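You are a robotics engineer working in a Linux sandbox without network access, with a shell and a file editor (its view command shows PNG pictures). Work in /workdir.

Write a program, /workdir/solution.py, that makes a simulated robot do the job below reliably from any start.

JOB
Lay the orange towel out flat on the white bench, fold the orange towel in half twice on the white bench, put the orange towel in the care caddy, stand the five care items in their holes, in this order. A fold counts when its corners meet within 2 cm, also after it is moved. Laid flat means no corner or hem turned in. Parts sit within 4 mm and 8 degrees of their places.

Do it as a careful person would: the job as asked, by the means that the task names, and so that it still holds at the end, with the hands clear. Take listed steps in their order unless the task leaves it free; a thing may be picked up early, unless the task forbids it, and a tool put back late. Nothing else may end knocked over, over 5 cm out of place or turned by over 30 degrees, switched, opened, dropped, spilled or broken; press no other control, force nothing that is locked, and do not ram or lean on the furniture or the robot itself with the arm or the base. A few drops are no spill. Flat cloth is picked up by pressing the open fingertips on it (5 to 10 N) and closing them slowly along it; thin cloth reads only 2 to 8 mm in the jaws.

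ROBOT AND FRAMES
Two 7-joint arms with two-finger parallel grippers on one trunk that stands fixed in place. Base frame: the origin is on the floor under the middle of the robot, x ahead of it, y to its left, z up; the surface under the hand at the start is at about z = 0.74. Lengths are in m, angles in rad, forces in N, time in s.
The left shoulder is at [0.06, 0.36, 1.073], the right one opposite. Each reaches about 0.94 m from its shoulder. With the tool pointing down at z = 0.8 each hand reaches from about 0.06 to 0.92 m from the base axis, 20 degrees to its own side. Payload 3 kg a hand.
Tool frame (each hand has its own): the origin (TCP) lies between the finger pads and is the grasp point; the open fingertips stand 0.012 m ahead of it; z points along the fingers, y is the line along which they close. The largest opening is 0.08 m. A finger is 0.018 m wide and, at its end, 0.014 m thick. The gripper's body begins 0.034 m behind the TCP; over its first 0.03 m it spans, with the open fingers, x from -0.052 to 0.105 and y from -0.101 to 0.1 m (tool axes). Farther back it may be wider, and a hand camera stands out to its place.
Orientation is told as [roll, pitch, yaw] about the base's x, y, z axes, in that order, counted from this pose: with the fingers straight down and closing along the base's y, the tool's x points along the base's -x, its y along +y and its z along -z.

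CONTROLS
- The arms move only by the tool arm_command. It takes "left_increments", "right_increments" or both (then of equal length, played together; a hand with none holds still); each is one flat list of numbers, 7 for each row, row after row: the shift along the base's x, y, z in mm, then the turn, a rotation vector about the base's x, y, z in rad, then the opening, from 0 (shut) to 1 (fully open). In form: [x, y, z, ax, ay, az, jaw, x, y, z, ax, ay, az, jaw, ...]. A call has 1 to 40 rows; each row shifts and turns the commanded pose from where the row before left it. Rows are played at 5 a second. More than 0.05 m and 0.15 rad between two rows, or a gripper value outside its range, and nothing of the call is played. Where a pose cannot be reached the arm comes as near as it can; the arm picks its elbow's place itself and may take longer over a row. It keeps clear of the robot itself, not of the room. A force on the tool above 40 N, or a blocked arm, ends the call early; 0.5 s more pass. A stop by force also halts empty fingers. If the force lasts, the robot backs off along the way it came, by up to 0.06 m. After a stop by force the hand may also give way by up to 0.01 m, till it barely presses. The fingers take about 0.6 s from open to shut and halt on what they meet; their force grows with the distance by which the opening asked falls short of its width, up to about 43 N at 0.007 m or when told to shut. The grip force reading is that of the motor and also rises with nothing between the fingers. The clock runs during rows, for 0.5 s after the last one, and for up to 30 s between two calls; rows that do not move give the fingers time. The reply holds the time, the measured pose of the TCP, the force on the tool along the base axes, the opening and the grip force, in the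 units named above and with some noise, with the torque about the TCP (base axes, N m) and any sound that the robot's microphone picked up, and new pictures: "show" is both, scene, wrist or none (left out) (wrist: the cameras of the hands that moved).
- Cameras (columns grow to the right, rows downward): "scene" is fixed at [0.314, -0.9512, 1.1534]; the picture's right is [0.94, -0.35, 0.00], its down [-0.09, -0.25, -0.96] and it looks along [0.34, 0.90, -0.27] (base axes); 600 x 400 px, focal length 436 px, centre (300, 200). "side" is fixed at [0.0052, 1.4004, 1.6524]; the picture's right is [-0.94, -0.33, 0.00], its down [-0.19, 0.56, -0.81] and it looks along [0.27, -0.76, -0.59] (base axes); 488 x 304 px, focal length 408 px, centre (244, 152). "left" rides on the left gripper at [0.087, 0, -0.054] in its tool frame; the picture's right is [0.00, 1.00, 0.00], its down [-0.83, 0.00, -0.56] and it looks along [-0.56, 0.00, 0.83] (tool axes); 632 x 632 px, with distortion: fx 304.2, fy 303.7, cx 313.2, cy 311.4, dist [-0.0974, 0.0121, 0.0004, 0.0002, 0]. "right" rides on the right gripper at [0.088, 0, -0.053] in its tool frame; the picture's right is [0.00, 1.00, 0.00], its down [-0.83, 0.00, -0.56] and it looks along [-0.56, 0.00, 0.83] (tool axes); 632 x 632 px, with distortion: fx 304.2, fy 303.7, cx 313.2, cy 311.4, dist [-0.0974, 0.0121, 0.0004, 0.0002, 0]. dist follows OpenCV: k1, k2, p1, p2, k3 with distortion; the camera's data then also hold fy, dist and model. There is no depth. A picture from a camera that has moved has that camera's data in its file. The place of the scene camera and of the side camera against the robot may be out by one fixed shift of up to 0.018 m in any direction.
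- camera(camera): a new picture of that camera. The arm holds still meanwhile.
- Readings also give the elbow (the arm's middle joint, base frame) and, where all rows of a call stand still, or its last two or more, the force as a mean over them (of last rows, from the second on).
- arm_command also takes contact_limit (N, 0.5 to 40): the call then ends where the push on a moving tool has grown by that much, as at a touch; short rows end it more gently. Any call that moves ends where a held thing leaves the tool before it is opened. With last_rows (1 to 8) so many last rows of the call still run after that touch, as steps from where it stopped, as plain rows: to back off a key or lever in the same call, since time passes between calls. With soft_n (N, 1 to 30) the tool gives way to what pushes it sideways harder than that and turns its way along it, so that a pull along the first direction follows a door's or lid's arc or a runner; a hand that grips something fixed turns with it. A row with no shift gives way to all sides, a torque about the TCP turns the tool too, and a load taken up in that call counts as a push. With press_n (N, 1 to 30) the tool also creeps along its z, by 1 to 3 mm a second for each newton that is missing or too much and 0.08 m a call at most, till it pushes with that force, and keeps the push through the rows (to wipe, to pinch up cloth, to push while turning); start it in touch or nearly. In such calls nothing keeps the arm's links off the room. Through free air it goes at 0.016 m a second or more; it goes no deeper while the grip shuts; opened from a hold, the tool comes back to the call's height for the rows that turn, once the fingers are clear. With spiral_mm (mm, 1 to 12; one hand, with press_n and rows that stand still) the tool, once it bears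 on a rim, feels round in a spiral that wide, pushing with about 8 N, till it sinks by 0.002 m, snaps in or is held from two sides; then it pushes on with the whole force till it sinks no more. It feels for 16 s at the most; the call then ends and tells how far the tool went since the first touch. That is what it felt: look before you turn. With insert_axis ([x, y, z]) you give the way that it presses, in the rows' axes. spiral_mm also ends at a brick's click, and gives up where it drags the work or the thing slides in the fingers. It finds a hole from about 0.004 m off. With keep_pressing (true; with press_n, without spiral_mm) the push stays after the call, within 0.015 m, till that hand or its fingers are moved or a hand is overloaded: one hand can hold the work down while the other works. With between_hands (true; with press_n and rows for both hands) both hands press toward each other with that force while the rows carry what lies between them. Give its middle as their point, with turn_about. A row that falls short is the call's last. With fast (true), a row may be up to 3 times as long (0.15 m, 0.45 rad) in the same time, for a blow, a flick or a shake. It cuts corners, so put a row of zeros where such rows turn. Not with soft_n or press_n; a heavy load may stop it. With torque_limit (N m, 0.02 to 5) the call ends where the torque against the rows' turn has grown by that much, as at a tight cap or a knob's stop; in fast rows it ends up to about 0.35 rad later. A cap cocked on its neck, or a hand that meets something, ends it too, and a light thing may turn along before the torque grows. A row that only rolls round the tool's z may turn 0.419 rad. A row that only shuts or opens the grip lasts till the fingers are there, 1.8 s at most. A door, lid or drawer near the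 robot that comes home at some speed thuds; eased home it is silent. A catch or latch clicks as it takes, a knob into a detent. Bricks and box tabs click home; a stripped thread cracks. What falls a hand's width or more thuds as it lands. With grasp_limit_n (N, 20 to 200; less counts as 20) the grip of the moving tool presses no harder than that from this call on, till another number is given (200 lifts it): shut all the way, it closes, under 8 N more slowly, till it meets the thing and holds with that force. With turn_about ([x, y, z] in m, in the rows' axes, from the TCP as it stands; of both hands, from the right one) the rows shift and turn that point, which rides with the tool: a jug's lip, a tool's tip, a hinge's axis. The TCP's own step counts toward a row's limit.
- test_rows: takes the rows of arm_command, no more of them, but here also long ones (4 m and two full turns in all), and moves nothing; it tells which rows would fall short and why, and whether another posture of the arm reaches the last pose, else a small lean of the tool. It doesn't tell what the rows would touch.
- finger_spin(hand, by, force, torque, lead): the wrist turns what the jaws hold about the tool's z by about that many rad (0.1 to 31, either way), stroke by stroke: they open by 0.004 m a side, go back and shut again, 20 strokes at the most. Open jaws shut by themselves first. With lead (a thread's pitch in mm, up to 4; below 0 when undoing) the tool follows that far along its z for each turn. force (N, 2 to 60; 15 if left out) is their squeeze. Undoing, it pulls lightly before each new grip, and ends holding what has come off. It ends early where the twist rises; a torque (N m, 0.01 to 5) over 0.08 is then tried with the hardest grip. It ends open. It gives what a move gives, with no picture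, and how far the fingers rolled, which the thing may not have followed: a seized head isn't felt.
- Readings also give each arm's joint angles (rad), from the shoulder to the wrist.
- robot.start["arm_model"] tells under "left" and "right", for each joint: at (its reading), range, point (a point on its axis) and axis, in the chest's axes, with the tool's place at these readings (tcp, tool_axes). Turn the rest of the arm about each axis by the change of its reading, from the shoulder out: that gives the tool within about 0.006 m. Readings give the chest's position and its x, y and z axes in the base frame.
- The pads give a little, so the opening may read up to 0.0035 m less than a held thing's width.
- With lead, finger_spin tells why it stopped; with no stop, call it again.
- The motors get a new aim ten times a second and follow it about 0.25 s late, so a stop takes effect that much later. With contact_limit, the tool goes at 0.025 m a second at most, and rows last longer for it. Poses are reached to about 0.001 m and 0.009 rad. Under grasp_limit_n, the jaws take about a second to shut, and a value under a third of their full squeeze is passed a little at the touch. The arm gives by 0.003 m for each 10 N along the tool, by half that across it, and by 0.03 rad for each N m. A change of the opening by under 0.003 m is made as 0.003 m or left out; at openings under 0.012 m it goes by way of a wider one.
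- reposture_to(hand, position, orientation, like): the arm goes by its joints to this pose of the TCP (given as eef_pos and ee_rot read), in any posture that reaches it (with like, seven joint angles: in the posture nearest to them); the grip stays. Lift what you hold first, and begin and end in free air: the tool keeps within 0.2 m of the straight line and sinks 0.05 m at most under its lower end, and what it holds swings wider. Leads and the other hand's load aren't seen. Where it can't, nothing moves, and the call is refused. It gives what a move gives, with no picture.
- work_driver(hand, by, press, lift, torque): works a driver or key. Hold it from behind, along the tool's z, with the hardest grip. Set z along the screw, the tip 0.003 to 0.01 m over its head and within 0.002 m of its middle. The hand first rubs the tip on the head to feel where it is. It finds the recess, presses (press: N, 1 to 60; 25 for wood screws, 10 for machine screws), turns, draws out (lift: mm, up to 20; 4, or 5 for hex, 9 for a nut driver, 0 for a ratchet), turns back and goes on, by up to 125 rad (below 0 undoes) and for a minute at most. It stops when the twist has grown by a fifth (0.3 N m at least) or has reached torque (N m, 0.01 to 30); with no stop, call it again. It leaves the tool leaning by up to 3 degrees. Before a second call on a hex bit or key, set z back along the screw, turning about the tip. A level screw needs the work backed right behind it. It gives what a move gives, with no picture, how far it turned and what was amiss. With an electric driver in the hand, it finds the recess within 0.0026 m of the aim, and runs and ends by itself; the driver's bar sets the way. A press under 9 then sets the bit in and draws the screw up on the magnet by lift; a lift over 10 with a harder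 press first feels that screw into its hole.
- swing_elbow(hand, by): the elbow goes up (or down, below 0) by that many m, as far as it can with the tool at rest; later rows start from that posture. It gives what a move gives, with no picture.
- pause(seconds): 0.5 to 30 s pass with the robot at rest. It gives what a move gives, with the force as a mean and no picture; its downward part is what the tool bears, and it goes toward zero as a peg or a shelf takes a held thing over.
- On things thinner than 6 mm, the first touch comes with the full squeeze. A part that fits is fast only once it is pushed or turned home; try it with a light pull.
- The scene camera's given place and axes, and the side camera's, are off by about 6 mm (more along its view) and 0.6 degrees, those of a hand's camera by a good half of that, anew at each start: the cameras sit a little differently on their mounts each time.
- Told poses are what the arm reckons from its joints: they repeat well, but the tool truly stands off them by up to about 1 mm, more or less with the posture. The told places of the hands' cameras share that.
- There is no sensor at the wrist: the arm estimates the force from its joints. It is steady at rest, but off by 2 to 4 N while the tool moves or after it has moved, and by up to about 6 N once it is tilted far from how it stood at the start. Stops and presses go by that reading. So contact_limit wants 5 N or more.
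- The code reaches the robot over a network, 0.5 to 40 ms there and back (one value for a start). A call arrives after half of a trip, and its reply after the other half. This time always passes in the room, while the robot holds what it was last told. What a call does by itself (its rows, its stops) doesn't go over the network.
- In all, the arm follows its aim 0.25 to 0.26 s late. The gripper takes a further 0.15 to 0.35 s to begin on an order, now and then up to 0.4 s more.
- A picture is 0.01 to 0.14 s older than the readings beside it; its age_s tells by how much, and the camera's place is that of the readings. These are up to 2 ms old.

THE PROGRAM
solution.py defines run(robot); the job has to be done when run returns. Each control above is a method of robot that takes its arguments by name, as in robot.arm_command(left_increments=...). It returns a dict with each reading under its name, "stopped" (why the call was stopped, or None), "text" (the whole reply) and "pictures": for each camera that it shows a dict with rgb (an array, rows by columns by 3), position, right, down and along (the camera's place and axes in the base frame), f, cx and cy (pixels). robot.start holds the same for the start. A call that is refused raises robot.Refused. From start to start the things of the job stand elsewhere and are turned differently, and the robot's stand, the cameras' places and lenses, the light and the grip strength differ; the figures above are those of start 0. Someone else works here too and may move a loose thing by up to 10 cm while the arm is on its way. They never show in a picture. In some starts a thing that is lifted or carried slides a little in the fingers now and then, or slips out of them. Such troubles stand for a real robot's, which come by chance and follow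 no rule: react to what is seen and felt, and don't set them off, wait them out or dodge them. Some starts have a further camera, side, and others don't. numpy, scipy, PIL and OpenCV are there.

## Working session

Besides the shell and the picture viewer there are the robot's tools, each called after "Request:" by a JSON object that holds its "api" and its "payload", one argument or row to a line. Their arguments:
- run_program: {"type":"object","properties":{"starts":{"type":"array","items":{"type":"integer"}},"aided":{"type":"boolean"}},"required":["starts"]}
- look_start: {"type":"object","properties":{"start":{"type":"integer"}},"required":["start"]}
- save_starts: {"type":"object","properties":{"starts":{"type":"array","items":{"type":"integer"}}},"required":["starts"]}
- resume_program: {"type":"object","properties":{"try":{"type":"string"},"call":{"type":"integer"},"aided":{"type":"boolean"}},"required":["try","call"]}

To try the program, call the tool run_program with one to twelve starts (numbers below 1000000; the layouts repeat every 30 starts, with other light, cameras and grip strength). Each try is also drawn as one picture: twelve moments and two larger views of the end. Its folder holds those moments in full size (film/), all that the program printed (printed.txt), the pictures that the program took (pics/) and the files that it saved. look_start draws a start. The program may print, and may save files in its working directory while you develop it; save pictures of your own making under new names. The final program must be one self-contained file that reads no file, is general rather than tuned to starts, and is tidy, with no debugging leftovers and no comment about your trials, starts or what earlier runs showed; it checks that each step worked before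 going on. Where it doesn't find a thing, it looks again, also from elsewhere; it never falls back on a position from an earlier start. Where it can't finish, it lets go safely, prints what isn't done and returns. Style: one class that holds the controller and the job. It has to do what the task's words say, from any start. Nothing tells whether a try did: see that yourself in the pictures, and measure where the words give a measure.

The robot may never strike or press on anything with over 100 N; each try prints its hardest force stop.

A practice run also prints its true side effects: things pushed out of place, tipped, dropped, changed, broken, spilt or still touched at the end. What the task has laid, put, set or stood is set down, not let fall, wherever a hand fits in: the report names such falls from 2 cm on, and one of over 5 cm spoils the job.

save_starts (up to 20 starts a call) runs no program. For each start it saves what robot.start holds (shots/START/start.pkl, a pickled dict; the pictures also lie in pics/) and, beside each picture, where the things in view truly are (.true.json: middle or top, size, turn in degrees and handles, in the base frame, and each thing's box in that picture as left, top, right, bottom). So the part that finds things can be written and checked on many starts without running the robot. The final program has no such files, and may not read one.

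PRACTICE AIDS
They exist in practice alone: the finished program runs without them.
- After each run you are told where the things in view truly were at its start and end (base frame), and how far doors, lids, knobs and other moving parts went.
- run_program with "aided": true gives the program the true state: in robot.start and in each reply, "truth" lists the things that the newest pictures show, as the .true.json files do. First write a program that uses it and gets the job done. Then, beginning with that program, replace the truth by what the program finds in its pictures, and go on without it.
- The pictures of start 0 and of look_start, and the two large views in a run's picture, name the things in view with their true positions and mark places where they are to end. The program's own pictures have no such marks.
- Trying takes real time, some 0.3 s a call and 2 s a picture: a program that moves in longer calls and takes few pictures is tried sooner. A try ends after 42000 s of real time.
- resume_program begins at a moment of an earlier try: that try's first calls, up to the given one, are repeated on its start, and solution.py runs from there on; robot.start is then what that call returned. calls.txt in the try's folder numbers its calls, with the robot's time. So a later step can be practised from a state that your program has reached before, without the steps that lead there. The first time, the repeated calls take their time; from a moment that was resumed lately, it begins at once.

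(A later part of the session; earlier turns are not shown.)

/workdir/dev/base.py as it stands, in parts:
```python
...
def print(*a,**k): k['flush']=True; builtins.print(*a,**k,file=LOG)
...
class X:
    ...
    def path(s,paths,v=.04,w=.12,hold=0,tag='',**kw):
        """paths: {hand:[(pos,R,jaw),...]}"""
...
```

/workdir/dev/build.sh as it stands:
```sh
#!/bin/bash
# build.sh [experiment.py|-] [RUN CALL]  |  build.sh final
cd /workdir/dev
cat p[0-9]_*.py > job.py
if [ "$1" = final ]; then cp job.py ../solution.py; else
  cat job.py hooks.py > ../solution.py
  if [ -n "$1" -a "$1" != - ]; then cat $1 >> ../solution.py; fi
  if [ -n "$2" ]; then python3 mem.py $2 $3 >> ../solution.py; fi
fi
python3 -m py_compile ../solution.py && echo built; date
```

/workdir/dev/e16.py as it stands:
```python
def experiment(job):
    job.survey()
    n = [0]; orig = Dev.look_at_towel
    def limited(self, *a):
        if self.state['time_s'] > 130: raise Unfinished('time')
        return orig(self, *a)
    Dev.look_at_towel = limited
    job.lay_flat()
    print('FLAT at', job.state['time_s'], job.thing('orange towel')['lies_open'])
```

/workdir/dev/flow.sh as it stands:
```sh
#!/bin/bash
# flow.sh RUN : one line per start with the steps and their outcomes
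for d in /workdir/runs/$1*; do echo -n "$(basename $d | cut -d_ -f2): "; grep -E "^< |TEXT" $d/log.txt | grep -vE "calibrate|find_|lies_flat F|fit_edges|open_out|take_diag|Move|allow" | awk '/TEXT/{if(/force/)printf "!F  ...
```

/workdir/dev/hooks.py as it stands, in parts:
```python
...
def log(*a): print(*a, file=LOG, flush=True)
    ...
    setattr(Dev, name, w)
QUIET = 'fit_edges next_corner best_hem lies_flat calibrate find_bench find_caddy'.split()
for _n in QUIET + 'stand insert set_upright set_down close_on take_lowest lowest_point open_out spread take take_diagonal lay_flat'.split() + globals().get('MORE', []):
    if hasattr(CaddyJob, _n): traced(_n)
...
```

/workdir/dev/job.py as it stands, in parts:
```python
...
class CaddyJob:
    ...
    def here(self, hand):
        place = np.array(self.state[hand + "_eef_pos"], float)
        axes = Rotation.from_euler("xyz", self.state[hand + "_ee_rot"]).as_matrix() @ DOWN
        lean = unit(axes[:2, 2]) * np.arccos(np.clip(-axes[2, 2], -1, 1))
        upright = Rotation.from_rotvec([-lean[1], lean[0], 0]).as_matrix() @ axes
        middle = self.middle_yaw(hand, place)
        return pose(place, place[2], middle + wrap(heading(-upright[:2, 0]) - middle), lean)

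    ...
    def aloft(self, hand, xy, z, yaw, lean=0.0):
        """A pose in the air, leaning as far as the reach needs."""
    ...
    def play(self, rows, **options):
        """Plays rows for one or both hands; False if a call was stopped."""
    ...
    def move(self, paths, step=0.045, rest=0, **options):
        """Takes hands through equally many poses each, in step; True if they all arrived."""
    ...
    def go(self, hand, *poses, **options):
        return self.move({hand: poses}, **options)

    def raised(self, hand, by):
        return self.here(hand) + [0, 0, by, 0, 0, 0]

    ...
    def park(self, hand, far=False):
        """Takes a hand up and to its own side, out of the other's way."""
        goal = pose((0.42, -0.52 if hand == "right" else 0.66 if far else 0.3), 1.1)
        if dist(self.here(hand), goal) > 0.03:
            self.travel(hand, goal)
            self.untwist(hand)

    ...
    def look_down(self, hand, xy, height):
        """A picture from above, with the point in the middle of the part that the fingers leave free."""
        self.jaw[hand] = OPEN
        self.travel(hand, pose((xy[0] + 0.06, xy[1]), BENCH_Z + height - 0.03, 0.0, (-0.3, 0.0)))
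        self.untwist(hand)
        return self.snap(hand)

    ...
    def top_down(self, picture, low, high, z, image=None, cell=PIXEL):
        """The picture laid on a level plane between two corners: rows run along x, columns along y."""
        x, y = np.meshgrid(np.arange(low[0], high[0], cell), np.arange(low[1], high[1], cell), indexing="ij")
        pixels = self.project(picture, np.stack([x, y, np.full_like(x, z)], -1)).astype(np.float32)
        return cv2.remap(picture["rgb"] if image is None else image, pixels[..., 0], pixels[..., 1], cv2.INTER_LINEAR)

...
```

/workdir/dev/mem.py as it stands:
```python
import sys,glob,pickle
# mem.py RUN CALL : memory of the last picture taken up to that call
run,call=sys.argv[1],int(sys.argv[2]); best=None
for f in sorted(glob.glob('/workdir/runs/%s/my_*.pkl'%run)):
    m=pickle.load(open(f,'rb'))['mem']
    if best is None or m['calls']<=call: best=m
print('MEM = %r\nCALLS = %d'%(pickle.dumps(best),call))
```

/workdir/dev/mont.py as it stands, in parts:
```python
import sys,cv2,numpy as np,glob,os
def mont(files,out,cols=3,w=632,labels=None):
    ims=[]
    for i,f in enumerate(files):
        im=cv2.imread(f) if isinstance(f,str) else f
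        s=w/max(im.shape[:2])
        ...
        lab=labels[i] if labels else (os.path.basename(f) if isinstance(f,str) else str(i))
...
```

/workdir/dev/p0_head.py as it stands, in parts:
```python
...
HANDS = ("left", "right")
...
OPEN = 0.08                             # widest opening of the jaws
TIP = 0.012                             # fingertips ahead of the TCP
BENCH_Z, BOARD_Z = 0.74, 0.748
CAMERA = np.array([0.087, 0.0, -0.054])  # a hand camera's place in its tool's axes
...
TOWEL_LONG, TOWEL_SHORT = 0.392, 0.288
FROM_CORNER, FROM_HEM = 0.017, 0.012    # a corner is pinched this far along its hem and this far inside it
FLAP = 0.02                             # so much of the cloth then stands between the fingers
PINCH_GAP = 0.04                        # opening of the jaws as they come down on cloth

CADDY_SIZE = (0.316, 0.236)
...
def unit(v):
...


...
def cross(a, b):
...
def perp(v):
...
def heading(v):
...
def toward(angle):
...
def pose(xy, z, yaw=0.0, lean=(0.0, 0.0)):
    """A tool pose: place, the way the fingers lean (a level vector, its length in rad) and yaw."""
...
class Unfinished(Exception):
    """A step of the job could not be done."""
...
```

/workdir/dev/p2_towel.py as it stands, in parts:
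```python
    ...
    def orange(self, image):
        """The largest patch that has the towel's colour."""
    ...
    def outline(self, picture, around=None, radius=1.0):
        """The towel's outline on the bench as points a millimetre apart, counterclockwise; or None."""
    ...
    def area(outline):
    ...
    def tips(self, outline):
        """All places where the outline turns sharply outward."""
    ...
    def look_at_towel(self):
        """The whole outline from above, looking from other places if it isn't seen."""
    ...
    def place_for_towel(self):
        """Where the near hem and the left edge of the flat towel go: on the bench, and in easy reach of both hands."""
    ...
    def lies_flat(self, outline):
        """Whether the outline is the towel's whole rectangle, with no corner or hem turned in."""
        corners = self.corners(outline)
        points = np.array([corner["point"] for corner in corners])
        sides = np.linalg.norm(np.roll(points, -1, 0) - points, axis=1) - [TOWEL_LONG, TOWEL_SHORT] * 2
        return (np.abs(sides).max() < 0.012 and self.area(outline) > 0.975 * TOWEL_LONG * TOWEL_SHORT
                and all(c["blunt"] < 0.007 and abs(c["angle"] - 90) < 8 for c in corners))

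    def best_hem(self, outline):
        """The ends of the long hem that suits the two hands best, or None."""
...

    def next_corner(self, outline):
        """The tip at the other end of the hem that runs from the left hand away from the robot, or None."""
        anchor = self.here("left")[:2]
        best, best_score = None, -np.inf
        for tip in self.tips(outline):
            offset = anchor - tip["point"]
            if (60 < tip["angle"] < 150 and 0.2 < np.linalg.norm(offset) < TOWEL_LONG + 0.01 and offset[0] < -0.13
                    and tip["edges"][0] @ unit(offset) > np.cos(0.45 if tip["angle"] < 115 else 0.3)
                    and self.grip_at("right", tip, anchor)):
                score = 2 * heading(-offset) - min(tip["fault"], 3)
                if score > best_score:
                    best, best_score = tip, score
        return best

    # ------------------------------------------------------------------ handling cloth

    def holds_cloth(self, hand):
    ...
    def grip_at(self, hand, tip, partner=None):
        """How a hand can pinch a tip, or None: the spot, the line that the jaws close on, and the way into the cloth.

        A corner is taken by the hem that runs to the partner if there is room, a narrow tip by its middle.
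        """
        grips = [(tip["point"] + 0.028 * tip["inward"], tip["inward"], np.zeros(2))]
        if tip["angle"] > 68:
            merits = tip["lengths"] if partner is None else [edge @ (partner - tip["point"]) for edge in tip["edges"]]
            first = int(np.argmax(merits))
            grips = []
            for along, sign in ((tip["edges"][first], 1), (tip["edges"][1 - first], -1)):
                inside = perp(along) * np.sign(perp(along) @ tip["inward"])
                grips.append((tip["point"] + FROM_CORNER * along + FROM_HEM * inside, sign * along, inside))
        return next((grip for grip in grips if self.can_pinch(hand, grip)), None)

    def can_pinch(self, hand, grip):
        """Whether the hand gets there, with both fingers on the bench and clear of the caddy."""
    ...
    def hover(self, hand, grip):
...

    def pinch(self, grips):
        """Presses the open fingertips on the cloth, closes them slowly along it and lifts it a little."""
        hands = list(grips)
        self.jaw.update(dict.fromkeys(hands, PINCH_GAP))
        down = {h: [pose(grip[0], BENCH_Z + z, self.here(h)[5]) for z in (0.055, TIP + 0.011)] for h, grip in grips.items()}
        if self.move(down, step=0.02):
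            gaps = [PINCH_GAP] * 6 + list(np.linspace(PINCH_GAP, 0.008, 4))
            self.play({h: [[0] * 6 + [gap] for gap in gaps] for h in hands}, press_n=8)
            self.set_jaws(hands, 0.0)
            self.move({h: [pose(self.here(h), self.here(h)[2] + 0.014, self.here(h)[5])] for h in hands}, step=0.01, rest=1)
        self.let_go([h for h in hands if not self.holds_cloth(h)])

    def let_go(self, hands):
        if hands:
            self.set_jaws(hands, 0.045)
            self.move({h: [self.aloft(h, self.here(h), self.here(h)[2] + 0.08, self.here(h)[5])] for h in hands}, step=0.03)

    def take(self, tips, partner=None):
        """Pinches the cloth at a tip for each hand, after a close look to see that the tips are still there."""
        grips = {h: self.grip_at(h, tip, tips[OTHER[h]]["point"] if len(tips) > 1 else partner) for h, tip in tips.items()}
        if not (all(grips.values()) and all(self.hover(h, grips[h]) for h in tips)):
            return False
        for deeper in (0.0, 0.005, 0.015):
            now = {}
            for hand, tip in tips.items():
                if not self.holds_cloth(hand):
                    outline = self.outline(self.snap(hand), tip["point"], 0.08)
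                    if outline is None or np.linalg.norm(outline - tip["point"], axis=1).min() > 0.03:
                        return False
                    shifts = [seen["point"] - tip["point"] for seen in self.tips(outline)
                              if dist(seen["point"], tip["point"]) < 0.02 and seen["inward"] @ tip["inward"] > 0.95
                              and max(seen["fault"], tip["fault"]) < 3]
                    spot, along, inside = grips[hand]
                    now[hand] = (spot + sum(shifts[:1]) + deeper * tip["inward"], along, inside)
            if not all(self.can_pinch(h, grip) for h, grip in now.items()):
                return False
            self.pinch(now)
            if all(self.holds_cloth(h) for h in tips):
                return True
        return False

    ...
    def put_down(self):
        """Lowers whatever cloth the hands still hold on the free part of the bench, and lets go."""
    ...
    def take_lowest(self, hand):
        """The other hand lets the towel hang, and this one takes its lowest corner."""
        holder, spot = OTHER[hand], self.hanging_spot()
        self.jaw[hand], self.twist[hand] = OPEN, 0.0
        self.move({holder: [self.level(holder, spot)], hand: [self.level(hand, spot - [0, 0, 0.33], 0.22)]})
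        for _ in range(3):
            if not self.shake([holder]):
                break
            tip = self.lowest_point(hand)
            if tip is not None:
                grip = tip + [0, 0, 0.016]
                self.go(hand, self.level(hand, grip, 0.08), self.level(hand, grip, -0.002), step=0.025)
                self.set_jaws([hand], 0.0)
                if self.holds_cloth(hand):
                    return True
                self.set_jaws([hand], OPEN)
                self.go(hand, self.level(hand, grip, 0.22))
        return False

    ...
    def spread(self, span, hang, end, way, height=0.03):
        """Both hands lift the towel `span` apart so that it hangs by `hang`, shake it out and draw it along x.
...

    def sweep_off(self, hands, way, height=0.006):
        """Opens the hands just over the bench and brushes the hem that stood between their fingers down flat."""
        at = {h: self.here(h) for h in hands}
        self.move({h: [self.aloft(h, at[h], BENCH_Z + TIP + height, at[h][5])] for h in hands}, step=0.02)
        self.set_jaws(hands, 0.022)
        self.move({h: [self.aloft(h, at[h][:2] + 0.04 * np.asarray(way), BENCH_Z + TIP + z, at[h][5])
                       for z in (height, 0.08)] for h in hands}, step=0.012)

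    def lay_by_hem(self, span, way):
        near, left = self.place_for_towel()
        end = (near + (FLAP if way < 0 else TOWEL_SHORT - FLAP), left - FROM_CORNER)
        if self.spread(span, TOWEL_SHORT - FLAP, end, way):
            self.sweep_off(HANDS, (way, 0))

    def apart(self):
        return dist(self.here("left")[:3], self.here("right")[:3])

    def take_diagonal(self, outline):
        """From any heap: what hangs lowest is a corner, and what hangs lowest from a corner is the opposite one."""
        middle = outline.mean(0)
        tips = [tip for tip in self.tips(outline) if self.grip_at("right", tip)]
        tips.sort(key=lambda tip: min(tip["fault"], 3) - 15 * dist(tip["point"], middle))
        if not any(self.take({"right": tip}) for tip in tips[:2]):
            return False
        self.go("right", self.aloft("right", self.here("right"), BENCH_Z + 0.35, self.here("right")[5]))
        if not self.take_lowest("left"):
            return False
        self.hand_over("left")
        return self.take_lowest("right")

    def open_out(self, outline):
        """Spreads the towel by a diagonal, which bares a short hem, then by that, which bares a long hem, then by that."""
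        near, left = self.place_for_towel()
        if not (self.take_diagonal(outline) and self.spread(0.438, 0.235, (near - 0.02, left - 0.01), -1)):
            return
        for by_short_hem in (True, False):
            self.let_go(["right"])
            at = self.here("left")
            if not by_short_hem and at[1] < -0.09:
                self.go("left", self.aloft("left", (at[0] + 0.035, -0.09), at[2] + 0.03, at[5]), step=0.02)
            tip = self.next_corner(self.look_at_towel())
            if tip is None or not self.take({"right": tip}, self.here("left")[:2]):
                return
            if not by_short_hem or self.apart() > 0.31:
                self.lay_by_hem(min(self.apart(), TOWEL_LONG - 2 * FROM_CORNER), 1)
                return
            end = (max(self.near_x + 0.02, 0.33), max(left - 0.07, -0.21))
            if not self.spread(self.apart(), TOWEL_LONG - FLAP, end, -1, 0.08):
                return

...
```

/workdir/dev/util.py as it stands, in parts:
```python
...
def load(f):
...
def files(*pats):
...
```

View /workdir/v/a.png

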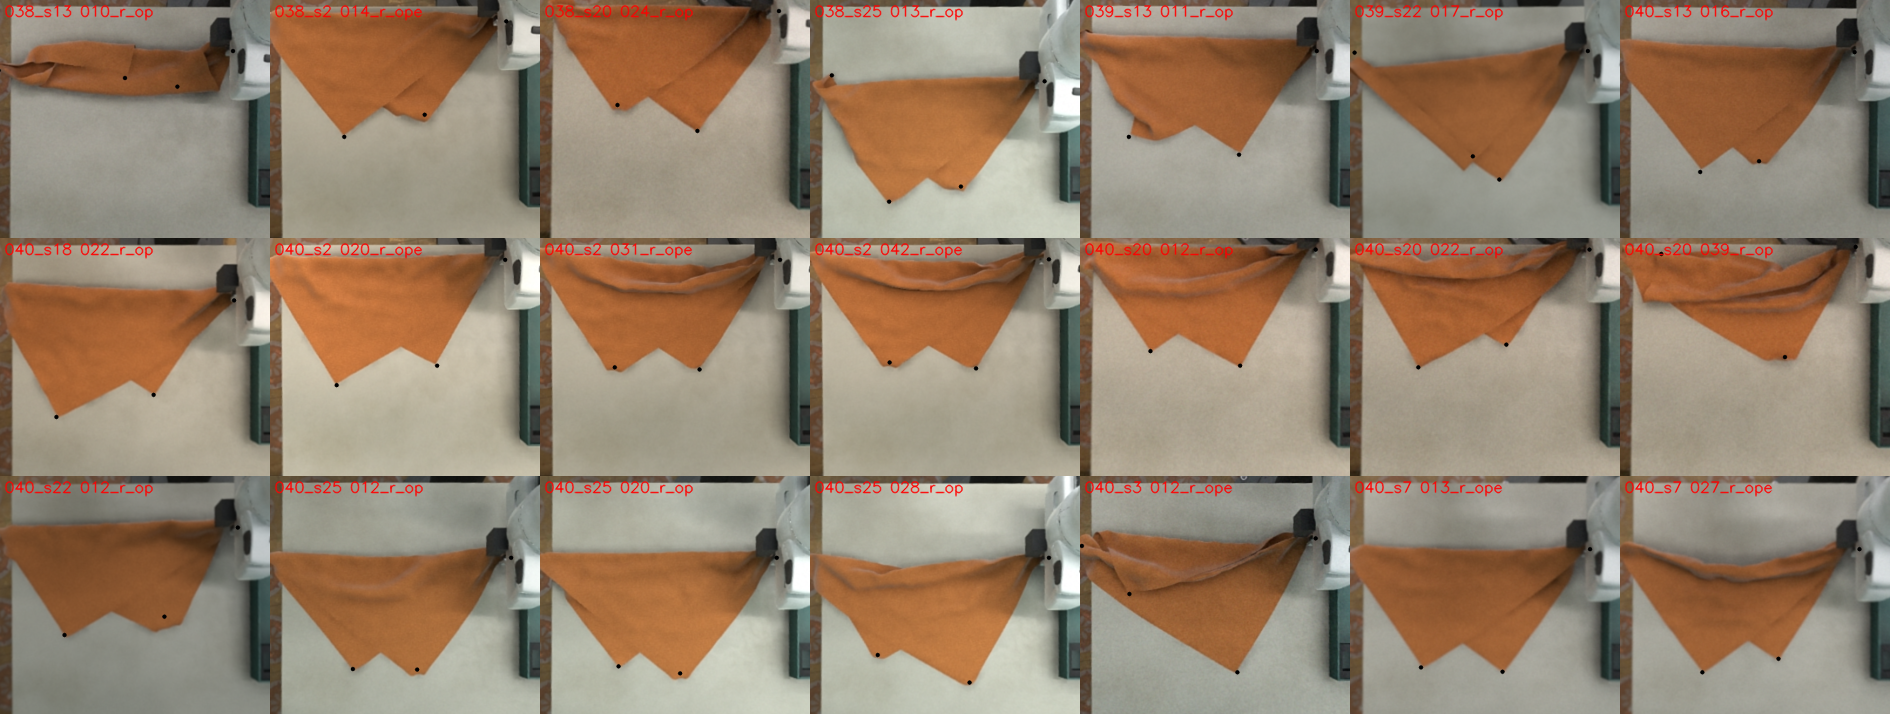

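```bash
cd /workdir/dev; cp p2_towel.py old_p2_v4.txt; python3 - <<'E'
s=open('p2_towel.py').read()
a=s.index('    def next_corner(self, outline):'); b=s.index('    # ------------------------------------------------------------------ handling cloth')
s=s[:a]+'''    def next_corner(self, outline, anchor):
        """The tip at the other end of the long hem that runs from the anchor, or None."""
        best, best_score = None, -np.inf
        for tip in self.tips(outline):
            offset = anchor - tip["point"]
            aim = tip["edges"][int(offset[0] > 0)] @ unit(offset)
            if (60 < tip["angle"] < 150 and TOWEL_SHORT + 0.015 < np.linalg.norm(offset) < TOWEL_LONG + 0.01
                    and abs(offset[0]) > 0.12 and aim > np.cos(0.45 if tip["angle"] < 115 else 0.3)
                    and self.grip_at("right", tip, anchor)):
                score = 10 * offset[1] - min(tip["fault"], 3)
                if score > best_score:
                    best, best_score = tip, score
        return best

    @staticmethod
    def notch(outline, tip, anchor):
        """Where another hem crosses the one from the tip to the anchor, and the ways that the two go on; or None."""
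        way = 1 if tip["point"][0] > anchor[0] else -1
        points = outline[(tip["index"] + way * np.arange(260)) % len(outline)]
        ahead, behind = points[32:] - points[16:-16], points[16:-16] - points[:-32]
        turn = way * np.arctan2(cross(behind, ahead), (behind * ahead).sum(1))
        k = np.argmin(turn)
        return (points[k + 16], unit(behind[k]), -unit(ahead[k])) if turn[k] < -0.5 else None

    def hem_line(self, picture, start, direction):
        """How plainly a hem shows as a thin dark line on the cloth, from near a point on, in about that direction."""
        low, cell = start - 0.09, 0.0005
        view = self.top_down(picture, low, start + 0.09, BENCH_Z + 0.003, cell=cell)
        shade = np.log(view[..., 0].astype(np.float32) + 4)
        dark = cv2.GaussianBlur(shade, (0, 0), 4) - cv2.GaussianBlur(shade, (0, 0), 1.2)
        dark *= cv2.distanceTransform(self.orange(view).astype(np.uint8), cv2.DIST_L2, 3) > 10
        best = 0.0
        for turn, shift in product(np.arange(-0.4, 0.4, 0.025), np.arange(-0.008, 0.008, cell)):
            line = start + shift * perp(direction) + np.outer(np.arange(0.01, 0.05, 0.001), toward(heading(direction) + turn))
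            rows, columns = np.rint((line - low) / cell).astype(int).T
            best = max(best, np.percentile(dark[rows, columns], 30))
        return best

'''+s[b:]
open('p2_towel.py','w').write(s)
E
./build.sh; cat > t14.py <<'E'
from util import *
ims=[];lab=[]
for f in files(*sys.argv[1:]):
    d=load(f); j=d['job']
    if d['poses']['left'][2]>0.8: continue
    A=d['poses']['left'][:2]; ol=j.outline(d['pic']); j.state={}
    tip=j.next_corner(ol,A)
    if tip is None: print(d['name'],'no tip'); continue
    n=j.notch(ol,tip,A)
    if n is None: print(d['name'],'no notch'); continue
    k=int(os.path.basename(f)[3:6]); g=glob.glob(os.path.dirname(f)+'/my_%03d_*.pkl'%(k+1))
    if not g: continue
    e=load(g[0]); P=e['pic']
    s=[j.hem_line(P,n[0],w) for w in n[1:]]; s0=[j.hem_line(d['pic'],n[0],w) for w in n[1:]]
    low=n[0]-.09; im=j.top_down(P,low,low+.18,.743,cell=.0005)
    g=np.log(im[...,0].astype(np.float32)+4); im=cv2.cvtColor(np.clip(128+(cv2.GaussianBlur(g,(0,0),1.2)-cv2.GaussianBlur(g,(0,0),4))*2500,0,255).astype(np.uint8),cv2.COLOR_GRAY2BGR)
    px=lambda p:tuple(int(v) for v in ((np.array(p[:2])-low)*2000)[::-1])
    for w,c in zip(n[1:],((0,255,0),(255,0,0))): cv2.circle(im,px(n[0]+.05*w),5,c,2)
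    ims.append(im); lab.append('%s %.0f %.0f (%.0f %.0f)'%(d['name'][:11],*[1000*x for x in s+s0]))
mont(ims,'/workdir/v/a.png',6,300,lab)
E
python3 t14.py '03[7-9]*/my_*open_out.pkl' '040*/my_*open_out.pkl'
```

```text
built
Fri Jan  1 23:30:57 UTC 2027
038_s13 010_r_open_out no tip
039_s13 011_r_open_out no tip
039_s22 017_r_open_out no tip
040_s20 039_r_open_out no tip
040_s3 012_r_open_out no tip
```

View /workdir/v/a.png

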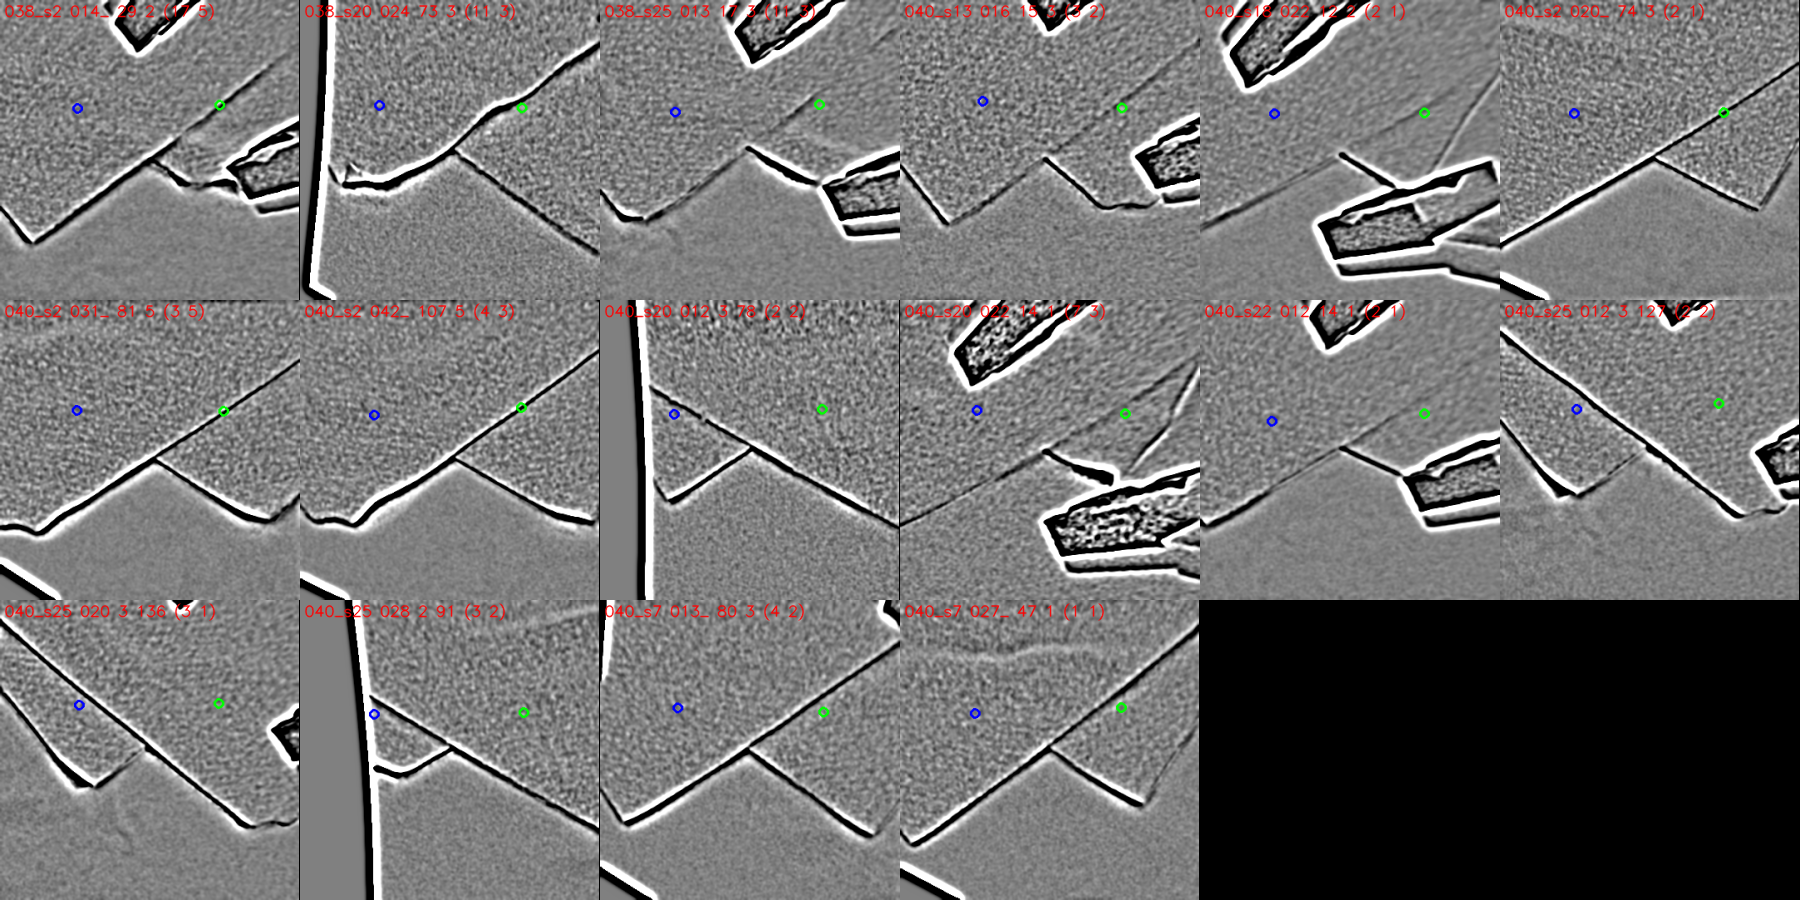

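```bash
cd /workdir/dev; python3 - <<'E'
s=open('p2_towel.py').read()
s=s.replace('''    # ------------------------------------------------------------------ handling cloth
''','''    def lies_on_top(self, outline, tip, anchor):
        """Whether the hem from the tip to the anchor runs over the layer that crosses it, not under it."""
        notch = self.notch(outline, tip, anchor)
        if notch is None:
            return True
        point, own, crossing = notch
        picture = self.look_down("right", point - 0.035 * unit(own + crossing), 0.17)
        return self.hem_line(picture, point, own) > self.hem_line(picture, point, crossing)

    # ------------------------------------------------------------------ handling cloth
''')
a=s.index('    def pinch(self, grips):'); b=s.index('    def let_go(self, hands):')
s=s[:a]+'''    def press(self, hands):
        """Lowers the fingertips from just over the bench until each hand presses with 5 to 10 N."""
        idle = {h: self.state[h + "_force"][2] for h in hands}
        drops = {h: self.here(h)[2] - (BENCH_Z + TIP + 0.001) for h in hands}
        for count in (6, 2, 2, 2):
            if not self.play({h: [[0, 0, -1000 * drops[h] / count, 0, 0, 0, self.jaw[h]]] * count
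                              + [[0] * 6 + [self.jaw[h]]] * 2 for h in hands}):
                return
            missing = {h: 7.5 - (self.state[h + "_force"][2] - idle[h]) for h in hands}
            if all(abs(force) < 2.5 for force in missing.values()):
                return
            drops = {h: min(force, 7.0) * GIVE for h, force in missing.items()}

    def pinch(self, grips):
        """Presses the open fingertips on the cloth, closes them slowly along it and lifts it a little."""
        hands = list(grips)
        self.jaw.update(dict.fromkeys(hands, PINCH_GAP))
        if self.move({h: [pose(grip[0], BENCH_Z + z, self.here(h)[5]) for z in (0.055, TIP + 0.012)]
                      for h, grip in grips.items()}, step=0.02, rest=1):
            self.press(hands)
            self.play({h: [[0] * 6 + [gap] for gap in (*np.linspace(PINCH_GAP, 0.008, 4)[1:], 0, 0)] for h in hands})
            self.jaw.update(dict.fromkeys(hands, 0.0))
            self.move({h: [self.raised(h, 0.016)] for h in hands}, step=0.01, rest=1)
        self.let_go([h for h in hands if not self.holds_cloth(h)])

'''+s[b:]
s=s.replace('''        for deeper in (0.0, 0.005, 0.015):
''','''        for deeper in (0.0, 0.004, 0.01, 0.018):
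''').replace('''                    now[hand] = (spot + sum(shifts[:1]) + deeper * tip["inward"], along, inside)
''','''                    inward = deeper * inside if tip["clean"] else (deeper + 0.008) * tip["inward"]
                    now[hand] = (spot + sum(shifts[:1]) + inward, along, inside)
''').replace('''grips = [(tip["point"] + 0.028 * tip["inward"], tip["inward"], np.zeros(2))]''','''grips = [(tip["point"] + 0.02 * tip["inward"], tip["inward"], tip["inward"])]''')
s=s.replace('''        self.jaw[hand], self.twist[hand] = OPEN, 0.0
''','''        self.jaw[hand], self.twist[hand] = OPEN, 0.0
        if self.here(holder)[2] < BENCH_Z + 0.3:
            self.go(holder, self.aloft(holder, self.here(holder), BENCH_Z + 0.35, self.here(holder)[5]))
''').replace('''        self.go("right", self.aloft("right", self.here("right"), BENCH_Z + 0.35, self.here("right")[5]))
''','')
a=s.index('    def sweep_off('); b=s.index('    def apart(self):')
s=s[:a]+'''    def lay_by_hem(self, span, way):
        near, left = self.place_for_towel()
        end = (near + (FLAP if way < 0 else TOWEL_SHORT + 0.015), left - FROM_CORNER)
        if self.spread(span, TOWEL_SHORT - FLAP, end, way):
            self.let_go(HANDS)

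'''+s[b:]
a=s.index('    def open_out(')
s=s[:a]+'''    def take_fold(self, outline):
        """The right hand pinches the right end of the fold that the towel was laid by."""
        edge = outline[np.abs(outline[:, 1] - self.right_y - 0.04) < 0.002]
        for deeper in (0.014, 0.024) if len(edge) else ():
            grip = (edge[np.argmin(edge[:, 0])] + [deeper, 0], np.array([0.0, 1.0]), None)
            if not self.holds_cloth("right") and self.can_pinch("right", grip) and self.hover("right", grip):
                self.pinch({"right": grip})
        return self.holds_cloth("right")

    def open_out(self, outline):
        """Lays the towel by a diagonal, turning it over until a long hem from the left hand lies on top; then by that hem."""
        near, left = self.place_for_towel()
        holding, span = self.take_diagonal(outline), DIAGONAL_SPAN
        for way in (-1, 1, -1, 1):
            end = (max(near - 0.02, self.near_x + 0.05) if way < 0 else near + 0.29, left - 0.01)
            if not (holding and self.spread(span, 0.235, end, way)):
                return
            self.let_go(["right"])
            outline, anchor = self.look_at_towel(), self.here("left")[:2]
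            tip = self.next_corner(outline, anchor)
            if tip is not None and self.lies_on_top(outline, tip, anchor):
                if self.take({"right": tip}, anchor):
                    self.lay_by_hem(min(self.apart(), HEM_SPAN), 1)
                return
            if tip is not None and way < 0 and self.take_fold(outline):
                span = self.apart()
            else:
                holding, span = self.take_lowest("right"), DIAGONAL_SPAN

    def lay_flat(self):
        """Opens the towel out and lays it by a long hem again and again until it lies flat; returns its outline."""
        relaid = 0
        for _ in range(16):
            self.put_down()
            self.park("left")
            outline = self.look_at_towel()
            if self.lies_flat(outline):
                return outline
            patience = 8 if self.area(outline) > 0.95 * TOWEL_LONG * TOWEL_SHORT else 3
            ends = self.best_hem(outline) if relaid < patience else None
            relaid = relaid + 1 if ends else 0
            if ends is None:
                self.open_out(outline)
            elif self.take(ends):
                clean = all(tip["clean"] for tip in ends.values())
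                self.lay_by_hem(min(self.apart() + 0.015 * clean, HEM_SPAN), -1 if clean and relaid % 4 else 1)
        raise Unfinished("the towel could not be laid flat")

'''
s=s.replace('c["blunt"] < 0.007 and abs(c["angle"] - 90) < 8','c["blunt"] < 0.009 and abs(c["angle"] - 90) < 8')
open('p2_towel.py','w').write(s)
h=open('p0_head.py').read()
h=h.replace('''FROM_CORNER, FROM_HEM = 0.017, 0.012 ''','''FROM_CORNER, FROM_HEM = 0.017, 0.004 ''').replace('FLAP = 0.02  ','FLAP = 0.013 ').replace('''PINCH_GAP = 0.04                        # opening of the jaws as they come down on cloth
''','''PINCH_GAP = 0.036                       # opening of the jaws as they come down on cloth
HEM_SPAN, DIAGONAL_SPAN = 0.355, 0.438  # from hand to hand, with a long hem or a diagonal stretched between them
''').replace('''BENCH_Z, BOARD_Z''','''GIVE = 0.0003                           # how far the arm gives along the tool for each newton
BENCH_Z, BOARD_Z''',1)
open('p0_head.py','w').write(h)
k=open('hooks.py').read()
k=k.replace("QUIET = 'fit_edges","QUIET = 'hem_line lies_on_top fit_edges").replace("open_out spread take ","open_out spread take take_fold ")
open('hooks.py','w').write(k)
E
sed -i 's/> 130/> 560/' e16.py; sed -i 's/calibrate|find_|/calibrate|hem_line|find_|/' flow.sh; sed -i 's/if(n=="best_hem"||n=="next_corner") printf "%s%s ",substr(n,1,4),(r=="None"?"-":"+")/if(n=="best_hem"||n=="next_corner"||n=="lies_on_top") printf "%s%s ",(n=="lies_on_top"?"top":substr(n,1,4)),(r=="None"||r=="False"?"-":"+")/' flow.sh; grep -n "_force\b" /workdir/runs/040_start7/log.txt | head -2; grep "press_n" /workdir/runs/040_start7/log.txt | head -4 | cut -c1-120; ./build.sh e16.py
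```

```text
      #19 t=28.3 r[ 0.546 -0.142  0.756  0.004  0.001  0.18 ] F[0.8, -0.2, 7.8] w0.0083 g0 {'press_n': 8} Q [ 0.3   0.56
      #26 t=43.6 r[ 0.547 -0.146  0.756  0.006 -0.006  0.18 ] F[-0.6, -0.9, 8.2] w0.0075 g0 {'press_n': 8} Q [ 0.3   0.5
      #59 t=125.2 r[ 0.574 -0.244  0.754  0.002 -0.001  2.487] F[-2.0, -1.0, 7.8] w0.0075 g0 {'press_n': 8} Q [ 0.11  0.
      #75 t=167.7 r[ 0.595 -0.219  0.754 -0.001 -0.005  2.759] F[-2.1, -1.5, 8.3] w0.0075 g2 {'press_n': 8} Q [-0.14  0.
built
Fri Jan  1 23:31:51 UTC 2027
```

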